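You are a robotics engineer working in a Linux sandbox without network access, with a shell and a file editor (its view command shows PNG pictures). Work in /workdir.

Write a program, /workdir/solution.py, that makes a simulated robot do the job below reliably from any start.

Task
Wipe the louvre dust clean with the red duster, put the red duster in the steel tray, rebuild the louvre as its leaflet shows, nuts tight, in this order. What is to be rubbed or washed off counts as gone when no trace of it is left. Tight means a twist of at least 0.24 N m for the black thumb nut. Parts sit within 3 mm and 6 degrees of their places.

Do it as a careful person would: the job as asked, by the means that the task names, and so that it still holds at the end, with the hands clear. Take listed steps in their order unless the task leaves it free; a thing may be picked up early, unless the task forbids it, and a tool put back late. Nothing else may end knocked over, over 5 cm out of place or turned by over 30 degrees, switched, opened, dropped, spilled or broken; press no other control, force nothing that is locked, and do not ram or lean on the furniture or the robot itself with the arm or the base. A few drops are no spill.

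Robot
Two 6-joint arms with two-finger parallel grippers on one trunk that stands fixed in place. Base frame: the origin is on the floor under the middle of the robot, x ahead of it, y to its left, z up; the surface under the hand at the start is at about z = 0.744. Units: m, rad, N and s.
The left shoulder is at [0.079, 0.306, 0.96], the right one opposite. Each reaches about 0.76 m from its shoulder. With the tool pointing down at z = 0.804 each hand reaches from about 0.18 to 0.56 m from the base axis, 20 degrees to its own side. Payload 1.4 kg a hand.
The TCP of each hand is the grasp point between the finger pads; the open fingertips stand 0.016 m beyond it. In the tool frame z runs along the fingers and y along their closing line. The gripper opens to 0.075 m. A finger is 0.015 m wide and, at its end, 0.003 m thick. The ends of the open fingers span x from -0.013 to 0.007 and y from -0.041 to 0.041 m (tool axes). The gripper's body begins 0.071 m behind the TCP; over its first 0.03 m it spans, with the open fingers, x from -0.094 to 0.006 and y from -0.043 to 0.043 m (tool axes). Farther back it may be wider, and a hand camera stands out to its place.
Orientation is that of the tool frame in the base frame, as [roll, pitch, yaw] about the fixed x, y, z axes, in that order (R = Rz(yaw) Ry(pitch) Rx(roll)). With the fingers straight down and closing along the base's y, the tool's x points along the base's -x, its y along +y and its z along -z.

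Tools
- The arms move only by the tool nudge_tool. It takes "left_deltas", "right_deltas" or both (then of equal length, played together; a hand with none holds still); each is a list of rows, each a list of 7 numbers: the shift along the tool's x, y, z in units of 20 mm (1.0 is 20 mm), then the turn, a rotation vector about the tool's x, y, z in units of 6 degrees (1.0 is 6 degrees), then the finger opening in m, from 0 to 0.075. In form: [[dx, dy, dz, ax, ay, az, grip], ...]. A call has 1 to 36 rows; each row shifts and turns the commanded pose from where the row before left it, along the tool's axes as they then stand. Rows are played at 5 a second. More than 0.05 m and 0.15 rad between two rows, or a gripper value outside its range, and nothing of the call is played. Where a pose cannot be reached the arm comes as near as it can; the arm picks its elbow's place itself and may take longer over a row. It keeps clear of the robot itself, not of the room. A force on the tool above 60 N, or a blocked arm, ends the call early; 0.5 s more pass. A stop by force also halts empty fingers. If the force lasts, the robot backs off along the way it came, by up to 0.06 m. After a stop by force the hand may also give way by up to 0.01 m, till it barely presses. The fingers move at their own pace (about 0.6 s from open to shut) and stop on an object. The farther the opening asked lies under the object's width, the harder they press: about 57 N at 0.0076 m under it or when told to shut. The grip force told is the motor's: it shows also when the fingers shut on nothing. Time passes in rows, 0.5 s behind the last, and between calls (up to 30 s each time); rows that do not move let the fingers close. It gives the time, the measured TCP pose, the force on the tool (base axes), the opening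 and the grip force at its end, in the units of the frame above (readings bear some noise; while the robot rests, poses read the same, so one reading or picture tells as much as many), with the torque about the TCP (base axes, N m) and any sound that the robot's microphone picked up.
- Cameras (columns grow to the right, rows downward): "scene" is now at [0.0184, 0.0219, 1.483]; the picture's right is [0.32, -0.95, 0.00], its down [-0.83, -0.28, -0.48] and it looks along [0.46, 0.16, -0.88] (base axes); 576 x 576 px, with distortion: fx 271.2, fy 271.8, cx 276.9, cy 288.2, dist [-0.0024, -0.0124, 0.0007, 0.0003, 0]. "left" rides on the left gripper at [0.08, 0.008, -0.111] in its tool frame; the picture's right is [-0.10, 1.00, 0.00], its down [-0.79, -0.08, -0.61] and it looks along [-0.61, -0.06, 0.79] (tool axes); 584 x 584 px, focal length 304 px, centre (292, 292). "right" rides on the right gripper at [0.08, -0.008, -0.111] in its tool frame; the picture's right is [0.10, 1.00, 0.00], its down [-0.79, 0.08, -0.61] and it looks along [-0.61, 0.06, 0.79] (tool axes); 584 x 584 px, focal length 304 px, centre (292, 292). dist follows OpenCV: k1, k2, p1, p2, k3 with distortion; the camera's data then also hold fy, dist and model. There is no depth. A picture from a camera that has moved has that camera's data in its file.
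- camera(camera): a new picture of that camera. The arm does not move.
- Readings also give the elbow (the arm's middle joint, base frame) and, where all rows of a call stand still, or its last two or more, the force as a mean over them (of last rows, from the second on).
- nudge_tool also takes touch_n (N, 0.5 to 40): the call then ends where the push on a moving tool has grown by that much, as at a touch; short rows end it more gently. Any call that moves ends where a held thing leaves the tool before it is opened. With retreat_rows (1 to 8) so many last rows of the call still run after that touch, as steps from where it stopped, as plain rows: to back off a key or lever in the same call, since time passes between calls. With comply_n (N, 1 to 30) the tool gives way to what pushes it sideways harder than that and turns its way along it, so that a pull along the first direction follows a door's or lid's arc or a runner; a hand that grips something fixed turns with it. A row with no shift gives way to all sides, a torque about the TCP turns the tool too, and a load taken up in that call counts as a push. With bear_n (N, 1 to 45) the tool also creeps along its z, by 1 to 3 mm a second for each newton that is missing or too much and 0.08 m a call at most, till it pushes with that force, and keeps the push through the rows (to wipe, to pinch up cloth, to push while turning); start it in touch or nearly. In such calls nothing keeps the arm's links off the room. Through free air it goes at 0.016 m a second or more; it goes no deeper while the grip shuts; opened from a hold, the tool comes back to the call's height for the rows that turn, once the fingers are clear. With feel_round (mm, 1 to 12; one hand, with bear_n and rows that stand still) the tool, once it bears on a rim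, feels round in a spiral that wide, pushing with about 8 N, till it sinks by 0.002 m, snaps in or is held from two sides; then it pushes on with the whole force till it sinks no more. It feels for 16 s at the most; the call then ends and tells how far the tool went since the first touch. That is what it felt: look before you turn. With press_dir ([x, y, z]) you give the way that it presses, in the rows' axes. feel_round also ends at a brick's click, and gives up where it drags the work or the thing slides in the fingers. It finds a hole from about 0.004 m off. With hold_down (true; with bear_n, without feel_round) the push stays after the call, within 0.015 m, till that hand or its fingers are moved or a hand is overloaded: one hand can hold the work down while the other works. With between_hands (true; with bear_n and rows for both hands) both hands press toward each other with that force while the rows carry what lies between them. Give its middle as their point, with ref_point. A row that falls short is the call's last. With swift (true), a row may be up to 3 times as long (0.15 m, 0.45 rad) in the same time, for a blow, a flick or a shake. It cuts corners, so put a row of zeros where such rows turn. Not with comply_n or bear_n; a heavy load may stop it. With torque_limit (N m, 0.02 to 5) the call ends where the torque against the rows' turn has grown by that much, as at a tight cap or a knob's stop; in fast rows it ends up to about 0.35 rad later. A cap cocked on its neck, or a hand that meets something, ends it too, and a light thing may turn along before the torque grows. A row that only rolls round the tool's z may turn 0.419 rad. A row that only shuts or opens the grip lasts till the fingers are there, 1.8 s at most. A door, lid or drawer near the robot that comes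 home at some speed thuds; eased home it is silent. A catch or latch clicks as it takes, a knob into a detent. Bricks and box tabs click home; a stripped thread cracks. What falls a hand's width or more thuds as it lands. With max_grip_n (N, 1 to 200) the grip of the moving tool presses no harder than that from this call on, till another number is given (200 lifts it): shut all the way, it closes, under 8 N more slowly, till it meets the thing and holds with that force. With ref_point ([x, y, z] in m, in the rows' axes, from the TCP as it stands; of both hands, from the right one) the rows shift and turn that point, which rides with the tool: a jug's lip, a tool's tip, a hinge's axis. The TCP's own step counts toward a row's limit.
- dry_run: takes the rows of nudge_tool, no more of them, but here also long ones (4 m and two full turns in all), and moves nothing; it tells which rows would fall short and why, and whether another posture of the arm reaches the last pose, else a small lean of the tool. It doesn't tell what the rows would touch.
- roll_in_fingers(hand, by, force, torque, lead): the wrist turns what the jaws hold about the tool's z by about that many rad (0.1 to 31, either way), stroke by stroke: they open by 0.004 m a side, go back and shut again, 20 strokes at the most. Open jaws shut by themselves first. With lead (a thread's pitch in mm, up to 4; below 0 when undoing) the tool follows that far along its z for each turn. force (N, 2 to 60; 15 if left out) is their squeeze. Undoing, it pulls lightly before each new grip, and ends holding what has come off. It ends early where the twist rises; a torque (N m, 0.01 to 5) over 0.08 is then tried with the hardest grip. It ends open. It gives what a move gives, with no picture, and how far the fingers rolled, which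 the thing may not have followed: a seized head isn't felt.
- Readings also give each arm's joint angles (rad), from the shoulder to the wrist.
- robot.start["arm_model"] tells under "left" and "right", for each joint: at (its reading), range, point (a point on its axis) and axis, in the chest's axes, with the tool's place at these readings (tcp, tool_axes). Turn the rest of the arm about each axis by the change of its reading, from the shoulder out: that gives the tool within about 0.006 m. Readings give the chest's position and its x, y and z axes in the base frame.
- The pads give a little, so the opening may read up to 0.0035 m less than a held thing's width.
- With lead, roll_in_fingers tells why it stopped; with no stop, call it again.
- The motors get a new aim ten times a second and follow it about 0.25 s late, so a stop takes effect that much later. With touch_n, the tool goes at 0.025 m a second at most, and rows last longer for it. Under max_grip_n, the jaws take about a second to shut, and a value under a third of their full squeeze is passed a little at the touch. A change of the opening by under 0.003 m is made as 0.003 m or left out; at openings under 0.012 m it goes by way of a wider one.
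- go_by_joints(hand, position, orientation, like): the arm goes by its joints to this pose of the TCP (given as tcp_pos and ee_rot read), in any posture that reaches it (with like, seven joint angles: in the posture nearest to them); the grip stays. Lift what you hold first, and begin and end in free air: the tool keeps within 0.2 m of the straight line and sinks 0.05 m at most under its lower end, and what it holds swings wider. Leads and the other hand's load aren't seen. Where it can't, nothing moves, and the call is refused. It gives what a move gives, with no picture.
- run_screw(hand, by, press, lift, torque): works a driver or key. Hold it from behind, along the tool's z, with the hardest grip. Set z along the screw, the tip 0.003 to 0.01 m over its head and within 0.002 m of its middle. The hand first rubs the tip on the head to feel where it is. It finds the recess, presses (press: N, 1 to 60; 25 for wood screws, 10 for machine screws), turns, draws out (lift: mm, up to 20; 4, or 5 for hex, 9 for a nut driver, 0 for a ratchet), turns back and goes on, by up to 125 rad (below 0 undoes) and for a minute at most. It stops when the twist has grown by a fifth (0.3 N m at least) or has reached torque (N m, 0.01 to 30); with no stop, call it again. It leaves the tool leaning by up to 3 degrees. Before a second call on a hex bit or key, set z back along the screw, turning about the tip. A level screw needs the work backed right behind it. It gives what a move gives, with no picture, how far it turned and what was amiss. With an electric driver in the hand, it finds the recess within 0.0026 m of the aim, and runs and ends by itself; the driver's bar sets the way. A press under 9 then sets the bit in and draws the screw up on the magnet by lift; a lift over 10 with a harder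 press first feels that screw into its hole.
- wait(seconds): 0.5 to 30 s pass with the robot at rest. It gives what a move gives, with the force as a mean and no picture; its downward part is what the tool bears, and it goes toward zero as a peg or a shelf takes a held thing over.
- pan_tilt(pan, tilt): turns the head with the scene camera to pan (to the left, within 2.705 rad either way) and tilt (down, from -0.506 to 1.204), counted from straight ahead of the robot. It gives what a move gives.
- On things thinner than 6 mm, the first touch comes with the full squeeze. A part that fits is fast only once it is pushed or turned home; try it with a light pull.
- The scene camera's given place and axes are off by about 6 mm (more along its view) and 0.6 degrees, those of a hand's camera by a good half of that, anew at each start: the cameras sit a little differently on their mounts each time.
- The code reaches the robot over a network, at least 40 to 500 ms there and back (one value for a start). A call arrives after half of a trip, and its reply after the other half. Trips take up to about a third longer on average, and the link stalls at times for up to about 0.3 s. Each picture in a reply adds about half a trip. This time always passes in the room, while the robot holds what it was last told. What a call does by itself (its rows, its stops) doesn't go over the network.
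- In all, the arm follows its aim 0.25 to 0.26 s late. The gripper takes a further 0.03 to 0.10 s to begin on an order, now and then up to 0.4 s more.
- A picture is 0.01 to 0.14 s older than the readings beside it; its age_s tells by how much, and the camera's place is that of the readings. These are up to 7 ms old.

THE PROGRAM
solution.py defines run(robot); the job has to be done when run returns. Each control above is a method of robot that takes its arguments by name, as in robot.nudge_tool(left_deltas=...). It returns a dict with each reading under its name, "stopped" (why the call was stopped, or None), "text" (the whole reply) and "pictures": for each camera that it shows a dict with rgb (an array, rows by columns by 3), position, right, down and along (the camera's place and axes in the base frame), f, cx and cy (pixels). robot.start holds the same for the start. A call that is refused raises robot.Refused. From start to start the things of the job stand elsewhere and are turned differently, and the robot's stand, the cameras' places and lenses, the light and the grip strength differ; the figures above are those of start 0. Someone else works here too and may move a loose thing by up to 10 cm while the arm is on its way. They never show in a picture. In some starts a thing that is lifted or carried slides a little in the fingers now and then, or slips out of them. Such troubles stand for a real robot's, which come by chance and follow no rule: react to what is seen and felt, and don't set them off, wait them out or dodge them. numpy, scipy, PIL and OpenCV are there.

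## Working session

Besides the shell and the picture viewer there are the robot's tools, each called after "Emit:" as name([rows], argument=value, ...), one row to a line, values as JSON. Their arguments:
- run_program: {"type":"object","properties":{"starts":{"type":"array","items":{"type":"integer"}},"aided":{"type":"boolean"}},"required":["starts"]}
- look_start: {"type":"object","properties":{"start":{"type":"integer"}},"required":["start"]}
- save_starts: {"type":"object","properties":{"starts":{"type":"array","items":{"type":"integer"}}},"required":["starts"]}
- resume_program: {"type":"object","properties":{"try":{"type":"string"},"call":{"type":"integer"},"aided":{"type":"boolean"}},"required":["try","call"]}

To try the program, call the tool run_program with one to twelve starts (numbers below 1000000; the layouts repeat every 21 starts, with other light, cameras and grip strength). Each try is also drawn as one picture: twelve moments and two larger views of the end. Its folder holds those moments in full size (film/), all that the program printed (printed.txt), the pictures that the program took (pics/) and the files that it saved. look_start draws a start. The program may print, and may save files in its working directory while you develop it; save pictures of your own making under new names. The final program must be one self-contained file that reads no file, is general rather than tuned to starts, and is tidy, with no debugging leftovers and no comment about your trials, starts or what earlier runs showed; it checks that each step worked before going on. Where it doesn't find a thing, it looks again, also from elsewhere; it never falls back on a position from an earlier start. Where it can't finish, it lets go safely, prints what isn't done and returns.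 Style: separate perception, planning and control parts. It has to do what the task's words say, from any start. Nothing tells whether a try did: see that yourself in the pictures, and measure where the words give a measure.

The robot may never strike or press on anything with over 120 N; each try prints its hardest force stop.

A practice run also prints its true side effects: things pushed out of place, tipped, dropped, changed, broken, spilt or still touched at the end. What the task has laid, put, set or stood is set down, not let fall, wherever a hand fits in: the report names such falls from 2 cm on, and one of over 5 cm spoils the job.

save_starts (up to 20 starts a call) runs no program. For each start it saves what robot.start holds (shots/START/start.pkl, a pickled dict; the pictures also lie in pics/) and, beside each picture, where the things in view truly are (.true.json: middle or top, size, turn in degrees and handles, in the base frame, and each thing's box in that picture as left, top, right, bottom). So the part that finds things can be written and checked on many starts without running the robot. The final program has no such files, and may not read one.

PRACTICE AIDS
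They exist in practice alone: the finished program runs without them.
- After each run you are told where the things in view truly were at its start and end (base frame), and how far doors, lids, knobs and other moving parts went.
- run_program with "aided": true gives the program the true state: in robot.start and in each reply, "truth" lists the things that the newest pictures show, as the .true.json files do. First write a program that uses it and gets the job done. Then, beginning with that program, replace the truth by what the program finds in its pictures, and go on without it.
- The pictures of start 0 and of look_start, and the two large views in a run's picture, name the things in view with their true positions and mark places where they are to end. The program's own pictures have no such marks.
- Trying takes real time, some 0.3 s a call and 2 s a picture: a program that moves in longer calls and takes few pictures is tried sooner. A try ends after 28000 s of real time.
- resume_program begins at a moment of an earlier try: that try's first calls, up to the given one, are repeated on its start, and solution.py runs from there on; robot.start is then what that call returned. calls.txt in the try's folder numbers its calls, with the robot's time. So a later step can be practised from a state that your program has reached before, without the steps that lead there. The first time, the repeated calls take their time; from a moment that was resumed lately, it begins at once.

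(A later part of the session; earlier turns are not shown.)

View /workdir/v/a.png

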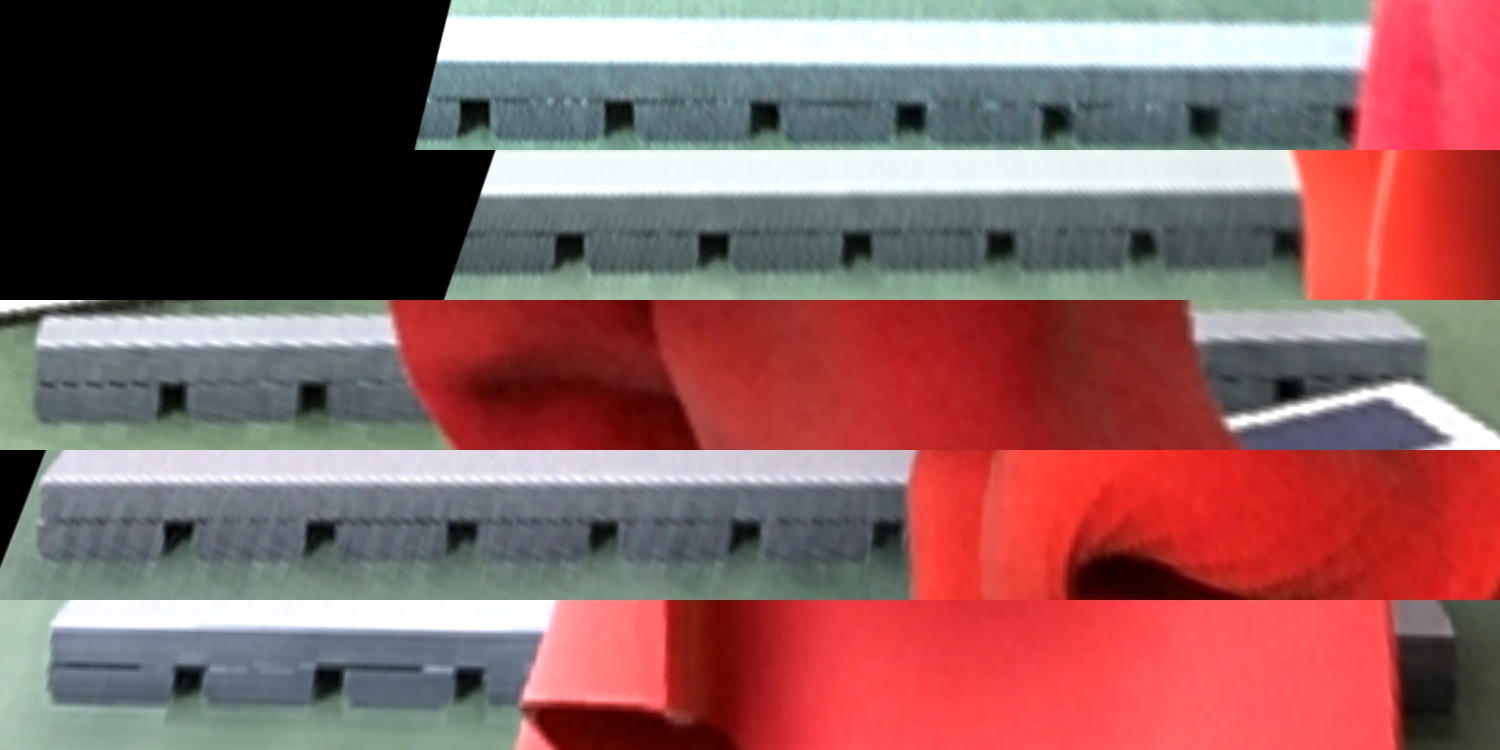

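```bash
cd /workdir && wc -l src/* && cat src/85_handling.py
```

```text
   174 src/10_geometry.py
   220 src/20_shapes.py
   356 src/30_pictures.py
    92 src/40_calibration.py
   284 src/50_finding.py
   119 src/55_strays.py
   133 src/60_room.py
   262 src/65_grasps.py
   184 src/70_arm.py
   251 src/80_cell.py
   480 src/85_handling.py
   169 src/90_job.py
  2724 total


# ======================================================================================================
# Control: taking parts up and fitting them
# ======================================================================================================


class Seat:
    """How a kind of part goes into its place, and where an end of it may stay (aside, up) if it does not.

    Lengths are in mm, and heights count from where the part ends.
    """

    def __init__(self, part, tones, misfits, clear, entry, rest=0, play=0.8, bias=0, leads_with=0, pitch=0, shown_at=0, slack=(4, 6)):
        self.part, self.tones, self.pitch = part, tones, pitch * DEG
        self.misfits = [np.array([0, aside, up]) * MM for aside, up in misfits]
        self.clear, self.entry, self.rest, self.play, self.bias, self.shown_at = np.array([clear, entry, rest, play, bias, shown_at]) * MM
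        self.slack = np.array([9, *slack]) * MM
        self.key = pose([leads_with * MM, 0, -part.size[2]])

    def shift_to_show(self, eye):
        """How far along to hold the part so that a camera at this point in the part's axes sees its end stand out."""
        return self.shown_at + 0.7 * np.clip(eye[0] + self.part.size[0] / 2, 0, 0.06) * (self.part is VANE)

    def holds(self, goal, place):
        """Whether a part that is seen at this place is down in the seat."""
        ends = ends_of(self.part, inv(goal) @ place)
        misses = ends[ends[:, 0].argsort()] - ends_of(self.part, pose())
        level = misses[:, 2].max() < max(0.0045, self.clear / 4) and place[2, 2] > 0.95
        return bool(level and np.abs(misses[:, 1]).max() < 0.004 and (np.abs(misses.mean(0)) < self.slack).all())


SEATS = {seat.part: seat for seat in (
    Seat(VANE, ["light", "yellow"], [(0, 26)], clear=26, entry=22, play=1.1, bias=1.4, shown_at=15),
    Seat(BAR, ["dark", "bluish"], [(0, 8), (5, 8), (-5, 8)], clear=8, entry=8, shown_at=-14, slack=(1.4, 3.1)),
    Seat(STRIP, ["bluish", "dark"], [(0, 20), (20, 0), (-20, 0)], clear=20, entry=18.5, leads_with=-148.5, pitch=-4),
    Seat(NUT, ["dark"], [], clear=14, entry=14, rest=5.5, bias=0.8))}


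class Fitter:
    """Takes rigid parts up, sets them down and works them into their seats."""

    SAG = 0.012
    BEFORE_GRASP = [(-25, 0, 60), (-25, 0, 80), (-10, 0, 60), (0, 0, 60), (0, 0, 80), (0, 0, 100)]
    AFTER_RELEASE = np.array([(ahead, aside, up) for aside in (100, 70, 40) for up in (60, 90) for ahead in (-15, 10, -45)])

    def __init__(self, workplace):
        self.workplace, self.room = workplace, workplace.room
        self.grasp = self.in_hand = None
        self.misgrasps = self.misfits = 0

    @property
    def holding(self):
        if self.grasp is None:
            return False
        width, height = self.grasp.thing.part.size[1:]
        return 0.45 * width < self.grasp.arm.opening < 1.35 * width + height * abs(self.grasp.hold[2, 1])

    def look_closely(self, plan):
        """The thing that a plan is for, as the hand's camera sees it from just above."""
        self.workplace.use(plan.arm)
        self.workplace.travel(plan.arm, lookout(self.room, plan.arm.calibration, plan.tool, self.BEFORE_GRASP), grip=Hand.OPEN)
        return self.workplace.seen_again(plan.thing, plan.arm)

    def plan(self, things, goals):
        """A grasp for one of the goals; else one for a stopover; else a drag. Also tells whether it is the first."""
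        part, arms = things[0].part, self.workplace.arms
        direct = plan = best_grasp(self.room, arms, things, goals)
        places = stopovers(self.room, arms, part, goals) if np.isinf(plan.cost) else []
        if places:
            plan = best_grasp(self.room, arms, things, places, rough=True)
        if np.isinf(plan.cost) and part is NUT:
            plan = best_drag(self.room, arms, things, lambda nut: best_grasp(self.room, arms, [nut], goals + places).cost < 4)
        if np.isinf(plan.cost):
            for thing in things:
                self.workplace.refute(thing)
            raise Trouble(f"no hand can get at the {part.name}")
        return plan, plan is direct

    def take(self, things, goals):
        """Picks up the handiest of these things in such a way that it can go to one of the goals."""
        viewed = []
        for _ in range(12):
            plan, direct = self.plan(things, goals)
            alike = [arm is plan.arm and norm(untwist(inv(tool) @ plan.tool) * np.repeat([0.03, 1], 3)) < 0.03 for arm, tool in viewed]
            if not any(alike[-1:]):
                viewed.append((plan.arm, plan.tool))
                planned_for, plan.thing = plan.thing.place, self.look_closely(plan)
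                things = [plan.thing]
                if not any(alike) or np.abs(ends_of(plan.thing.part, plan.thing.place) - ends_of(plan.thing.part, planned_for)).max() > 0.012:
                    continue
            if direct:
                return self.pick(plan)
            if isinstance(plan, Drag):
                plan.arm.drag(plan.tool, plan.way)
                plan.thing.place = shifted(plan.thing.place, 0.8 * plan.way)
            else:
                self.pick(plan)
                self.set_down()
            viewed = []
        raise Trouble(f"the {things[0].part.name} does not come to hand")

    def pick(self, grasp):
        arm, thing, tool = grasp.arm, grasp.thing, raised(grasp.tool, -0.002 * min(self.misgrasps, 2))
        above = raised(tool, grasp.grip.depth + 0.01)
        arm.glide(raised(tool, HOVER - 0.01), grasp.grip.opening, step=0.01)
        arm.glide(above, step=0.008)
        arm.settle(above, 0.0015)
        for _ in range(2):
            arm.press(tool)
            if abs(arm.miss(tool)[5]) < 0.002:
                break
        arm.set_fingers(0, grasp.grip.force)
        if thing.part is NUT and abs(arm.opening - NUT.size[2]) < 0.003:
            self.tip_over(grasp)
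            raise Trouble("the nut stood on its rim")
        self.grasp, self.room.held, self.misfits = grasp, thing, 0
        self.misgrasps = 0 if self.holding else self.misgrasps + 1
        self.in_hand = grasp.grip.between_pads(inv(arm.tool) @ thing.place @ grasp.turn, arm.opening)
        if self.holding:
            self.room.bare_stands += [(thing.part, box) for box in thing.stand]
            thing.stand = []
            clear = lifted(self.room, arm.calibration, tool, self.load())
            if norm((place_of(clear) - place_of(tool))[:2]) > 0.001:
                arm.glide(raised(tool, 0.035), step=0.008)
            arm.glide(clear, step=0.008)
        if not self.holding:
            raise Trouble(f"the fingers did not get the {thing.part.name}")

    def tip_over(self, grasp):
        """Pushes a nut that stands on its rim between the fingers over to the freer side."""
        arm, tool = grasp.arm, raised(grasp.tool, 0.016)
        ends = shifted(tool, np.outer([-0.03, 0.03], tool[:3, 1]))
        arm.set_fingers(grasp.grip.opening)
        arm.glide(tool)
        arm.press(ends[self.room.clearance(ends, grasp.grip.opening, [grasp.thing], table=False).argmax()], step=0.008)
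        self.room.lose(grasp.thing)

    def load(self):
        """Points of the part in tool axes, as it is held and as it may sag."""
        skin = self.grasp.thing.part.skin()
        return apply(self.in_hand, np.vstack([skin, skin - self.SAG * UP]))

    def carry(self, height):
        """Brings the part over its goal and looks how it sits in the fingers. Tells whether it is seen there."""
        arm, part, tool = self.grasp.arm, self.grasp.thing.part, self.grasp.goal @ inv(self.in_hand)
        seat = SEATS[part]
        tool = shifted(tool, seat.shift_to_show(place_of(inv(self.in_hand) @ arm.calibration.mount)) * self.grasp.goal[:3, 0])
        self.workplace.travel(arm, within_reach(arm.calibration, raised(tool, max(height + 0.02, 0.055))), self.load())
        for lift in (0, 0.008):
            arm.glide(raised(tool, height + lift), step=0.008)
            picture = self.workplace.picture(arm)
            if not self.holding:
                raise Trouble(f"the {part.name} has slipped out of the fingers")
            place = held_place(picture, part, arm.tool @ self.in_hand, arm.tool @ pose(Grip.PAD), seat.tones)
            if place is not None:
                self.in_hand = inv(arm.tool) @ place
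                return True
        return False

    def set_down(self):
        """Lowers the part onto a flat place."""
        self.carry(0.025)
        self.grasp.arm.glide(raised(self.grasp.goal @ inv(self.in_hand), 0.025))
        self.grasp.arm.press(raised(self.grasp.goal @ inv(self.in_hand), self.grasp.overhang - 0.002))
        self.release()

    def put_back(self):
        """Sets the part down where it was taken from, to be looked for anew."""
        thing = self.grasp.thing
        self.grasp.goal = thing.place @ self.grasp.turn
        self.set_down()
        self.room.lose(thing)

    def put_aside(self):
        """Sets the part down at a stopover that this grasp reaches, or else where it was taken from."""
        arm, thing = self.grasp.arm, self.grasp.thing
        places = [place @ turn for place in stopovers(self.room, self.workplace.arms, thing.part, [self.grasp.goal]) for turn in self.grasp.grip.turns]
        places = np.array([thing.place @ self.grasp.turn] + places)
        costs = hand_costs(self.room, arm.calibration, raised(places @ inv(self.in_hand), self.grasp.overhang + 0.005), arm.opening + 0.008, [thing])
        self.grasp.goal = places[np.argmin(np.r_[10, costs[1:]])]
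        self.set_down()

    def rake(self, nut, is_handy, goal):
        """Draws a far nut nearer with a trim strip, and puts the strip down on the way to its goal."""
        strokes = rake_strokes(self.room, nut, is_handy)
        if not strokes:
            self.workplace.refute(nut)
            raise Trouble("a nut cannot be drawn within reach")
        self.take(self.room.all_of(STRIP), [place for place, _ in strokes])
        _, way = min(strokes, key=lambda stroke: norm(place_of(stroke[0]) - place_of(self.grasp.goal)))
        self.carry(0.04)
        self.grasp.arm.drag(raised(self.grasp.goal @ inv(self.in_hand), -0.003), way)
        self.room.things.remove(nut)
        self.grasp.goal = goal
        self.put_aside()

    def insert(self):
        """Works the part into its seat. Tells whether it has gone in far enough to be let go."""
        arm, seat = self.grasp.arm, SEATS[self.grasp.thing.part]
        key, hold = self.grasp.goal @ seat.key, inv(self.in_hand @ seat.key)
        entering, point = key @ pose([seat.bias, 0, 0], rot_about(1, seat.pitch)) @ hold, place_of(inv(hold))
        self.misfits += 1
        arm.poise(raised(entering, seat.clear + 0.004), point, seat.play)
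        if not self.work_in(entering, point, seat):
            return False
        if seat.part is STRIP:
            return self.swing_onto_far_stud(key, hold)
        home = raised(entering, seat.rest - 0.003)
        arm.press(home)
        if seat.part is BAR:
            for end, angle, along in ((-1, 0.8, -0.001), (1, 1.6, 0), (-1, 1.2, 0.001)):
                self.swing(home, key @ pose([end * BAR.size[0] / 2, 0, 0]), angle, along, pitch=-0.7 * end)
            arm.press(home)
        if arm.miss(home)[5] > 0.006:
            arm.play(arm.led(shifted(home, np.c_[np.tile(circle(0.003, count=6), (2, 1)), np.zeros(12)])))
            arm.press(home)
        return self.holding and arm.miss(entering)[5] < seat.clear - 0.001

    def work_in(self, tool, point, seat):
        """Presses the part past the height at which it enters its seat; where it stays on top, it feels round ever wider."""
        arm = self.grasp.arm
        for reach in (0, 0.004) if seat.part is NUT else (0, 0.004, 0.007):
            if reach:
                arm.comb(raised(tool, arm.miss(tool)[5] + 0.001), point, reach)
            arm.press(shifted(tool, np.r_[bool(reach) * arm.miss(tool)[3:5], seat.entry - 0.01]))
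            miss = (apply(arm.tool, [point]) - apply(tool, [point]))[0]
            if miss[2] < seat.entry - 0.0048:
                return norm(miss[:2]) < (0.006 if seat.part in (BAR, NUT) else 0.009) and miss[2] > seat.rest - 0.003
        if seat.part is BAR:
            return miss[2] < seat.entry - 0.0015 and norm(miss[:2]) < 0.0045
        return self.is_caught(tool, point)

    def is_caught(self, tool, point):
        """Whether the seat keeps a point of the part from moving sideways. A part that has slid in the fingers is in sooner."""
        arm, places = self.grasp.arm, []
        tool, aside = raised(tool, arm.miss(tool)[5] + 0.001), 0.008 * self.grasp.goal[:3, 1]
        for side in (1, -1, 0):
            arm.press(shifted(tool, side * aside), step=0.004)
            places.append(apply(arm.tool, [point])[0])
        return norm(places[0] - places[1]) < 0.007

    def swing(self, tool, pivot, angle, along, pitch=0.0):
        """Swings the part to and fro about one end, so that the other passes over where it has to drop in."""
        yaws = angle * DEG * np.sin(np.arange(1, 17) * np.pi / 8)
        tools = pivot @ flat_pose(along, 0, 0, yaws) @ pose(rotation=rot_about(1, pitch * DEG)) @ inv(pivot) @ tool
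        self.grasp.arm.play(self.grasp.arm.led(tools))

    def swing_onto_far_stud(self, key, hold):
        """With the strip on its near stud, swings it about that stud until it is seen to lie flat and straight."""
        arm, low = self.grasp.arm, raised(key @ hold, 0.001)
        arm.press(low)
        for angle, along in ((1.0, 0), (1.5, 0.002), (2.0, -0.002), (2.6, 0)):
            self.swing(low, key, angle, along)
            fit = Fit(self.workplace.picture(arm), STRIP, self.grasp.goal, spread((0.5, 2.5, 1.2), 0.7), key, tones=SEATS[STRIP].tones)
            if fit.share > 0.45 and fit.place[2, 3] - self.grasp.goal[2, 3] < 0.0075:
                return abs(fit.motion[2]) < 1.8 * DEG
        return False

    def release(self):
        arm, thing = self.grasp.arm, self.grasp.thing
        arm.play([arm.q, arm.q], [arm.grip, thing.part.size[1] + 0.009])
        thing.place, thing.astray = self.grasp.goal, thing.part is not NUT or self.grasp.goal[2, 3] > TABLE + 0.018
        self.grasp = self.room.held = None
        arm.glide(raised(arm.tool, 0.04), step=0.008)

    def sits_right(self, arm, tool, part, goal, rest=0.0):
        """Tells whether a part is down in its seat. Looks from both sides of a tool pose, and in doubt from farther off."""
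        seat, seated, pictures = SEATS[part], raised(goal, rest), []
        self.workplace.use(arm)
        for side in (1, -1):
            view = lookout(self.room, arm.calibration, tool, self.AFTER_RELEASE * [1, side, 1], steeply=True)
            self.workplace.travel(arm, view, grip=Hand.OPEN)
            pictures.append(self.workplace.picture(arm))
        self.room.things = [thing for thing in self.room.things if not (thing.part is part and SEARCHES[part].overlap(goal, thing.place))]
        screens = [thing.box() for thing in self.room.things if thing.fitted]
        seen = seated_place(pictures, part, seated, seat.misfits, seat.tones, screens)
        if seen is None or (part is not VANE and not seat.holds(seated, seen)):
            farther = self.workplace.look_about(arm, part, goal)
            opinions = self.workplace.hunt(pictures + farther, part, goal), seen, seated_place(farther, part, seated, seat.misfits, seat.tones, screens)
            seen = next((place for place in opinions if place is not None), None)
        if seen is None:
            return False
        fitted = seat.holds(seated, seen)
        self.room.things.append(Thing(part, goal if fitted else seen, fitted, not fitted))
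        return fitted


class NutDriver:
    """Turns a nut down its stud stroke by stroke. The light grip slips before it could harm the thread."""

    RUNNING_GRIP, TIGHTENING_GRIP = 20, 50
    SEATED, TIGHT = 0.14, 0.45
    ROW_TURN = 0.25

    def __init__(self, workplace, nut):
        self.turning = min((Turning(workplace.room, arm, nut) for arm in workplace.arms),
                           key=lambda turning: turning.cost + 0.4 * turning.arm.parked)
        if np.isinf(self.turning.cost):
            raise Trouble("no hand can turn the nut")
        self.arm, self.yaw = self.turning.arm, (self.turning.first + self.turning.last) / 2
        workplace.use(self.arm)
        workplace.travel(self.arm, raised(self.turning.tools(self.yaw), HOVER), grip=Hand.OPEN)
        workplace.picture(self.arm)
        self.arm.glide(raised(self.turning.tools(self.yaw), 0.025), Turning.OPENING, step=0.008)
        self.arm.settle(raised(self.turning.tools(self.yaw), 0.025), 0.002)
        self.arm.press(self.turning.tools(self.yaw))

    def sweep(self, start, end):
        return np.linspace(start, end, int(abs(end - start) / self.ROW_TURN) + 2)[1:]

    def stroke(self, start, end, force):
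        """Opens, goes round to the start, shuts and turns to the end. Tells whether the nut held back."""
        back, forth = np.r_[self.yaw, self.sweep(self.yaw, start)], np.r_[start, self.sweep(start, end)]
        joints = self.arm.led(self.turning.tools(np.r_[back, forth]))
        joints[0] = self.arm.aimed_joints
        grips = np.r_[np.full(len(back), Turning.OPENING), np.zeros(len(forth))]
        slipped = not self.arm.play(joints, grips, may_stop=True, swift=True, max_grip_n=force)
        self.yaw = min(forth, key=lambda yaw: norm(self.arm.miss(self.turning.tools(yaw))[:3]))
        return slipped or self.arm.moment[2] > self.SEATED

    def tighten(self):
        """Turns on in small steps with a firm grip. Tells whether the nut stood the twist that makes it tight."""
        start = min(self.turning.first, (self.turning.first + self.turning.last) / 2 + 0.35)
        self.stroke(start, start, self.TIGHTENING_GRIP)
        for _ in range(7):
            yaws = np.linspace(self.yaw, self.yaw - 0.11, 4)[1:]
            self.arm.play(self.arm.led(self.turning.tools(yaws)), may_stop=True)
            self.yaw = yaws[-1]
            if self.arm.moment[2] > self.TIGHT:
                return True
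        return False

    def run_down(self):
        first, last = self.turning.first, self.turning.last
        strokes = range(int(9 * 2 * np.pi / (first - last)))
        tight = any(self.stroke(first, last, self.RUNNING_GRIP) and self.tighten() for _ in strokes) or self.tighten()
        self.arm.play([self.arm.q, self.arm.q], [self.arm.grip, Turning.OPENING], may_stop=True)
        self.arm.glide(raised(self.arm.tool, 0.04), Turning.OPENING, step=0.008)
        return tight


# ======================================================================================================
# Control: working with the duster
# ======================================================================================================


class Wiper:
    """Pinches the duster up, wipes with it and lays it down."""

    ALOFT = 0.14
    LANES = np.array([(128, -132), (128, 132), (138, 132), (138, -132), (146, -132), (146, 132), (133, 132), (133, -132)]) * MM

    def __init__(self, workplace):
        self.workplace, self.room, self.arm = workplace, workplace.room, None

    def aloft(self, tool):
        return within_reach(self.arm.calibration, raised(tool, self.ALOFT - tool[2, 3]))

    def load(self):
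        hanging = place_of(self.arm.tool) + np.array([(0.04, 0, -0.1), (-0.04, 0, -0.1), (0, 0.04, -0.1), (0, -0.04, -0.1)])
        return apply(inv(self.arm.tool), hanging)

    def has_duster(self):
        """Whether the duster hangs from the fingers; if not, where it lies is no longer known."""
        if self.arm is not None and self.arm.opening < 0.002:
            picture = self.workplace.picture(self.arm)
            red = picture.share_of("red", apply(self.arm.tool, np.stack(grid((0.012, 0.018), span(0.006, 0.003), [0.016]), -1)))
            if not red or red < 0.3:
                self.room.things.remove(self.room.held)
                self.arm = self.room.held = None
        return self.arm is not None

    def pinches(self, cloth):
        return {arm: Pinch(self.room, arm, cloth) for arm in self.workplace.arms}

    def is_handy(self, cloth):
        return min(pinch.cost for pinch in self.pinches(cloth).values()) < 1.3

    def drawn_near(self):
        """Finds the duster, and draws it nearer if a hand could at best pinch its hem."""
        for drags_left in (2, 1, 0):
            self.workplace.find({DUSTER: 1})
            cloths = self.room.all_of(DUSTER)
            if not cloths:
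                raise Trouble("the duster is not to be found")
            drag = drags_left and not self.is_handy(cloths[0]) and best_drag(self.room, self.workplace.arms, cloths, self.is_handy)
            if not drag or np.isinf(drag.cost):
                return cloths[0]
            self.come_over(drag.arm, drag.tool, drag.thing)
            drag.arm.drag(drag.tool, drag.way)
            self.room.things.remove(drag.thing)

    def come_over(self, arm, tool, cloth):
        self.workplace.use(arm)
        self.workplace.travel(arm, within_reach(arm.calibration, raised(tool, 0.09)), grip=Hand.OPEN)
        red = self.workplace.picture(arm).share_of("red", cloth.points[norm(cloth.points - place_of(tool)) < 0.06])
        if red is not None and red < 0.65:
            self.room.things.remove(cloth)
            raise Trouble("the duster is not where it was seen")

    def take(self, pinch):
        arm, cloth = pinch.arm, pinch.cloth
        if np.isinf(pinch.cost):
            self.room.things.remove(cloth)
            raise Trouble("no hand can get at the duster")
        self.come_over(arm, pinch.tool, cloth)
        arm.glide(raised(pinch.tool, 0.05), Pinch.OPENING, step=0.01)
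        arm.press(pinch.tool)
        arm.set_fingers(0)
        self.arm, self.room.held = arm, cloth
        arm.glide(raised(pinch.tool, HOVER), step=0.012)
        arm.glide(self.aloft(pinch.tool), step=0.02)
        if not self.has_duster():
            raise Trouble("the fingers did not get the duster")

    def fetch_for(self, points):
        """Gets the duster into a hand that reaches these points, by way of the other hand if need be."""
        costs = {arm: leaning(self.room, arm, points)[1] for arm in self.workplace.arms}
        if np.isinf(min(costs.values())):
            raise Trouble("no hand reaches there with the duster")
        for _ in range(3):
            if not self.has_duster():
                pinches = self.pinches(self.drawn_near())
                self.take(pinches[min(pinches, key=lambda arm: pinches[arm].cost + min(costs[arm], 12))])
            if np.isfinite(costs[self.arm]):
                return
            self.lay(self.meeting_place())
        raise Trouble("the duster cannot be handed over")

    def meeting_place(self):
        """Where this hand can lay the duster down and the other can pinch it up."""
        other = self.workplace.other(self.arm)
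        spots = free_spots(self.room, [arm.calibration for arm in self.workplace.arms], 0.05, most=8)
        loose = [thing.box() for thing in self.room.things if thing.part is not DUSTER]
        spots += [spot for spot in np.array([(0, v, TABLE) for v in (-0.06, -0.03, 0, 0.03)]) if self.room.distance(spot[None, None], loose)[0] > 0.045]
        costs = [leaning(self.room, self.arm, [spot + 0.02 * UP])[1] + Pinch(self.room, other, Cloth(spot[None], np.ones(1))).cost for spot in spots]
        if not np.isfinite(costs).any():
            raise Trouble("there is no place to hand the duster over")
        return spots[np.argmin(costs)]

    def lay(self, spot):
        """Lowers the duster onto a spot, lets go and looks where it lies."""
        arm, tips = self.arm, spot + 0.02 * UP
        tool = on_fingertips(tips, leaning(self.room, arm, [tips])[0])
        self.workplace.travel(arm, self.aloft(tool), self.load())
        arm.glide(raised(tool, HOVER), step=0.015)
        arm.press(tool, step=0.01)
        arm.set_fingers(0.035)
        self.room.things.remove(self.room.held)
        arm.glide(raised(tool, HOVER), Hand.OPEN, step=0.01)
        arm.glide(self.aloft(tool), step=0.02)
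        self.arm = self.room.held = None
        self.workplace.overview([DUSTER, TRAY])

    def stroke_ends(self):
        return np.c_[self.LANES, np.full(len(self.LANES), 0.008)]

    def wipe(self, depth):
        """Lands the duster on the far rail so that it trails inward, and strokes to and fro along the band."""
        arm = self.arm
        axes = leaning(self.room, arm, self.stroke_ends())[0]
        self.workplace.travel(arm, self.aloft(on_fingertips(np.array([0.06, -0.06, 0]), axes)), self.load())
        arm.press(on_fingertips(np.r_[self.LANES[0], 0.012], axes), step=0.015)
        path = np.vstack([np.linspace(a, b, int(norm(b - a) / 0.02) + 2)[1:] for a, b in zip(self.LANES, self.LANES[1:])])
        arm.play(arm.led(on_fingertips(np.c_[path, np.full(len(path), -depth)], axes)))
        arm.glide(self.aloft(arm.tool), step=0.02)

    def dust_left(self):
        """Looks at the band from several places, past the duster. Tells whether any dust shows."""
        clean, dusty = np.zeros(len(BAND)), np.zeros(len(BAND))
        for v in (-0.07, 0.07, -0.13, 0.13, 0.0):
            if ((clean > 0) & (clean >= dusty)).mean() > 0.997:
                break
            joints, _ = viewpoint(self.room, self.arm.calibration, self.arm.q, [(0.15, v, 0)], nearest=0.2, gap=0.01, load=self.load())
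            if joints is not None:
                self.arm.play(self.workplace.way_to(self.arm, joints, self.load()))
                seen, dust = dust_in(self.workplace.picture(self.arm))
                clean, dusty = clean + (seen & ~dust), dusty + dust
        return (dusty > clean).sum() > 5
```

```bash
cd /workdir && cat src/70_arm.py
```

```text
# ======================================================================================================
# Control: moving one arm
# ======================================================================================================


class Trouble(Exception):
    """A step did not go as it should."""


class Arm:
    """Plays joint paths as rows of nudge_tool and keeps track of the commanded pose.

    The joints stick a few millimetres short of their aim. Rocking them ever less about the aim
    brings them to rest on it.
    """

    ROW_SHIFT, ROW_TURN, ROWS = 0.045, 0.14, 36
    LAG = np.array([5, 13, 8, 7, 8, 8]) * 0.001
    STIFFNESS = np.array([250, 250, 250, 60, 30, 30])
    ROCKING = np.array([0.6, 0, 0, 0, 1, 1])
    SETTLING = np.r_[np.linspace(0.022, 0.004, 8) * (-1) ** np.arange(8), 0]

    def __init__(self, robot, name, side):
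        self.robot, self.name, self.kinematics = robot, name, Kinematics(side)
        self.calibration, self.whites, self.parked = None, [], False
        self.lag, self.trim = self.LAG, np.zeros(6)
        self.take(robot.start)
        self.aim, self.grip = self.reading, Hand.OPEN
        self.told_mount = inv(self.reading) @ Picture(robot.start["pictures"][name]).told

    def take(self, reply):
        def value(key):
            return reply[f"{self.name}_{key}"]

        self.reading = pose(value("tcp_pos"), Rotation.from_euler("xyz", value("ee_rot")).as_matrix())
        self.q = self.kinematics.inverse(self.reading)
        self.opening, self.squeeze = value("gripper_width"), value("gripper_force")
        self.force, self.moment = np.array(value("wrist_force")), np.array(value("moment"))
        self.angles, self.stopped = value("joint angles"), reply["stopped"]

    @property
    def tool(self):
        return self.calibration.tool(self.q)

    @property
    def aimed_joints(self):
        return self.kinematics.inverse(self.aim)

    def links(self):
        joints = apply(self.calibration.base(self.calibration.values), self.kinematics.chain(self.q)[0])
        return [(joints[i], joints[i + 1]) for i in (1, 2, 3)]

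    def blocks(self):
        """The links and the hand, with some room round them."""
        hand = Box(self.tool @ pose([0.005, 0, 0.03]), (0.24, 0.15, 0.26))
        return [Box.round_line(a, b, 0.05) for a, b in self.links()] + [hand]

    def silhouette(self):
        """Convex sets of points that cover the arm in a picture."""
        ball = np.array([way for way in itertools.product((-1, 0, 1), repeat=3) if any(way)])
        ball = 0.058 * ball / norm(ball)[:, None]
        hand = Hand.blocks_in_view(self.opening) + [Hand.MOTOR.corners(), np.vstack([Hand.CAMERA.corners(), Hand.MOTOR.corners()[:4]])]
        return [np.vstack([a + ball, b + ball]) for a, b in self.links()] + [apply(self.tool, points) for points in hand]

    def rows_to(self, joints, grips, longest):
        aims, rows, last = self.kinematics.forward(joints), [], self.aim
        for aim, grip in zip(aims, grips):
            step = untwist(inv(last) @ aim)
            pieces = int(max(norm(step[3:]) / self.ROW_SHIFT, norm(step[:3]) / self.ROW_TURN) / longest) + 1
            for piece in blend(last, aim, np.arange(1, pieces + 1) / pieces):
                step = untwist(inv(last) @ piece)
                rows.append(([*step[3:] / 0.02, *step[:3] / (6 * DEG), grip], piece))
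                last = piece
        return rows

    def anchor(self):
        """Rows count from the commanded pose, which no reading tells and which the robot may shift. This sets it anew."""
        orientation = Rotation.from_matrix(self.aim[:3, :3]).as_euler("xyz")
        try:
            self.take(self.robot.go_by_joints(hand=self.name, position=place_of(self.aim).tolist(),
                                              orientation=orientation.tolist(), like=list(self.angles)))
        except self.robot.Refused:
            if norm(place_of(self.reading) - place_of(self.aim)) > 0.012:
                self.aim = self.reading

    def play(self, joints, grip=None, may_stop=False, **options):
        """Runs through joint angles, one row each. Tells whether all rows ran."""
        grips = np.broadcast_to(self.grip if grip is None else grip, len(joints)).clip(0, Hand.OPEN)
        rows = self.rows_to(np.asarray(joints), grips, 3 if options.get("swift") else 1)
        self.parked = False
        for first in range(0, len(rows), self.ROWS):
            deltas, aims = zip(*rows[first:first + self.ROWS])
            try:
                self.take(self.robot.nudge_tool(**{f"{self.name}_deltas": np.round(deltas, 6).tolist()}, **options))
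            except self.robot.Refused as refusal:
                raise Trouble(f"a move was refused: {refusal}") from None
            self.aim, self.grip = self.reading if self.stopped else aims[-1], deltas[-1][6]
            if self.stopped and may_stop:
                return False
            if self.stopped:
                raise Trouble(f"the {self.name} arm stopped: {self.stopped}")
        return True

    def paced(self, path, speed=1.0):
        """A dense joint path thinned out to rows that start and end gently."""
        steps = untwist(inv(self.kinematics.forward(path[:-1])) @ self.kinematics.forward(path[1:]))
        effort = np.r_[0, np.cumsum(np.maximum(norm(steps[:, 3:]) / self.ROW_SHIFT, norm(steps[:, :3]) / self.ROW_TURN) + 1e-9)]
        count = int(1.25 * effort[-1] / speed) + 2
        shares = 0.6 * np.arange(1, count + 1) / count + 0.4 * eased(count)
        return np.stack([np.interp(shares * effort[-1], effort, column) for column in path.T], 1)

    def led(self, tools):
        """Rows through true poses, each joint's aim leading by as much as that joint lags."""
        joints = self.calibration.joints(tools)
        leads = [np.zeros(6)]
        for step in np.diff(np.vstack([self.q, joints]), axis=0):
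            leads.append(np.clip(leads[-1] + step / 0.008, -1, 1))
        return joints + self.trim + self.lag * leads[1:] * np.abs(leads[1:])

    def line(self, tool, step=0.005):
        way = untwist(inv(self.tool) @ tool)
        count = int(max(norm(way[3:]) / step, norm(way[:3]) / (6 * step))) + 1
        return self.led(blend(self.tool, tool, np.arange(1, count + 1) / count))

    def glide(self, tool, grip=None, step=0.005):
        """Moves straight to a true pose through free air, and learns from where the joints come to rest."""
        way = self.calibration.joints(tool) - self.q
        self.play(self.line(tool, step), grip)
        short = (self.calibration.joints(tool) - self.q) * np.sign(way)
        self.lag = np.clip(self.lag + 0.25 * np.clip(short, -0.006, 0.006) * (np.abs(way) > 0.025), 0.5 * self.LAG, 1.8 * self.LAG)

    def press(self, tool, step=0.005):
        """Moves straight toward a pose that something may keep it from reaching."""
        self.play(self.line(tool, step))

    def miss(self, tool):
        """From a true pose to the tool's own: turn and shift, in the room's axes."""
        return np.r_[rotvec(self.tool[:3, :3] @ tool[:3, :3].T), place_of(self.tool) - place_of(tool)]

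    def settle(self, tool, tolerance=0.0007, tries=4):
        """Rocks the joints that move the tool sideways, ever less, until they rest where this pose wants them."""
        joints = self.calibration.joints(tool)
        for _ in range(tries):
            aside = untwist(inv(tool) @ self.calibration.tool(np.where(self.ROCKING, self.q, joints)))
            if norm(aside[3:]) + 0.06 * norm(aside[:3]) < tolerance:
                break
            middle = np.where(self.ROCKING, joints, self.aimed_joints)
            self.play(middle + np.outer(self.SETTLING, self.ROCKING))

    def poise(self, tool, point, tolerance, tries=4):
        """Comes down to a pose until a point that rides with the tool is plumb above where it should be.

        What the load makes the joints sag is trimmed out of the aims that follow.
        """
        for attempt in range(tries):
            self.glide(raised(tool, 0.018), step=0.008)
            self.settle(raised(tool, 0.018), tolerance, 2)
            self.glide(tool)
            self.trim += 0.7 * np.clip(self.calibration.joints(tool) - self.q, -0.012, 0.012) * (self.ROCKING == 0)
            if norm((apply(self.tool, [point]) - apply(tool, [point]))[0] * [1, 1, 0.2]) < tolerance * (1 + attempt / 4):
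                break

    def comb(self, tool, point, reach, force=3.5):
        """Bears down on a point of the tool and rubs it to and fro while creeping outward, so that no hole is missed."""
        count = 3 * int(2 * reach / 0.00075)
        track = np.c_[np.linspace(-reach, reach, count), (reach + 0.006) * np.cos(np.arange(count) * np.pi / 3)]
        tools = shifted(tool, track @ rot_about(2, heading_to(self.calibration, apply(tool, [point])[0]))[:, :2].T)
        self.play(self.led(raised(np.array([self.tool, tool, tools[0], tools[0]]), [0.005, 0.008, 0.008, 0.002])))
        joints = self.calibration.joints(tools)
        creep = np.sign(joints[-6:].sum(0) - joints[:6].sum(0)) * (self.ROCKING == 0)
        self.play(joints + self.trim + self.lag * creep + force * self.kinematics.bearing_torques(self.q, point) / self.STIFFNESS)

    def drag(self, tool, way):
        """Sets the shut fingertips down, draws them along and lifts them off."""
        self.glide(raised(tool, 0.02), 0.0, step=0.008)
        self.settle(raised(tool, 0.02), 0.002)
        self.press(tool)
        self.press(shifted(tool, way), step=0.008)
        self.glide(within_reach(self.calibration, shifted(tool, 0.9 * way + HOVER * UP)), step=0.008)

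    def set_fingers(self, opening, force=200):
        self.play([self.aimed_joints], opening, max_grip_n=force)
```

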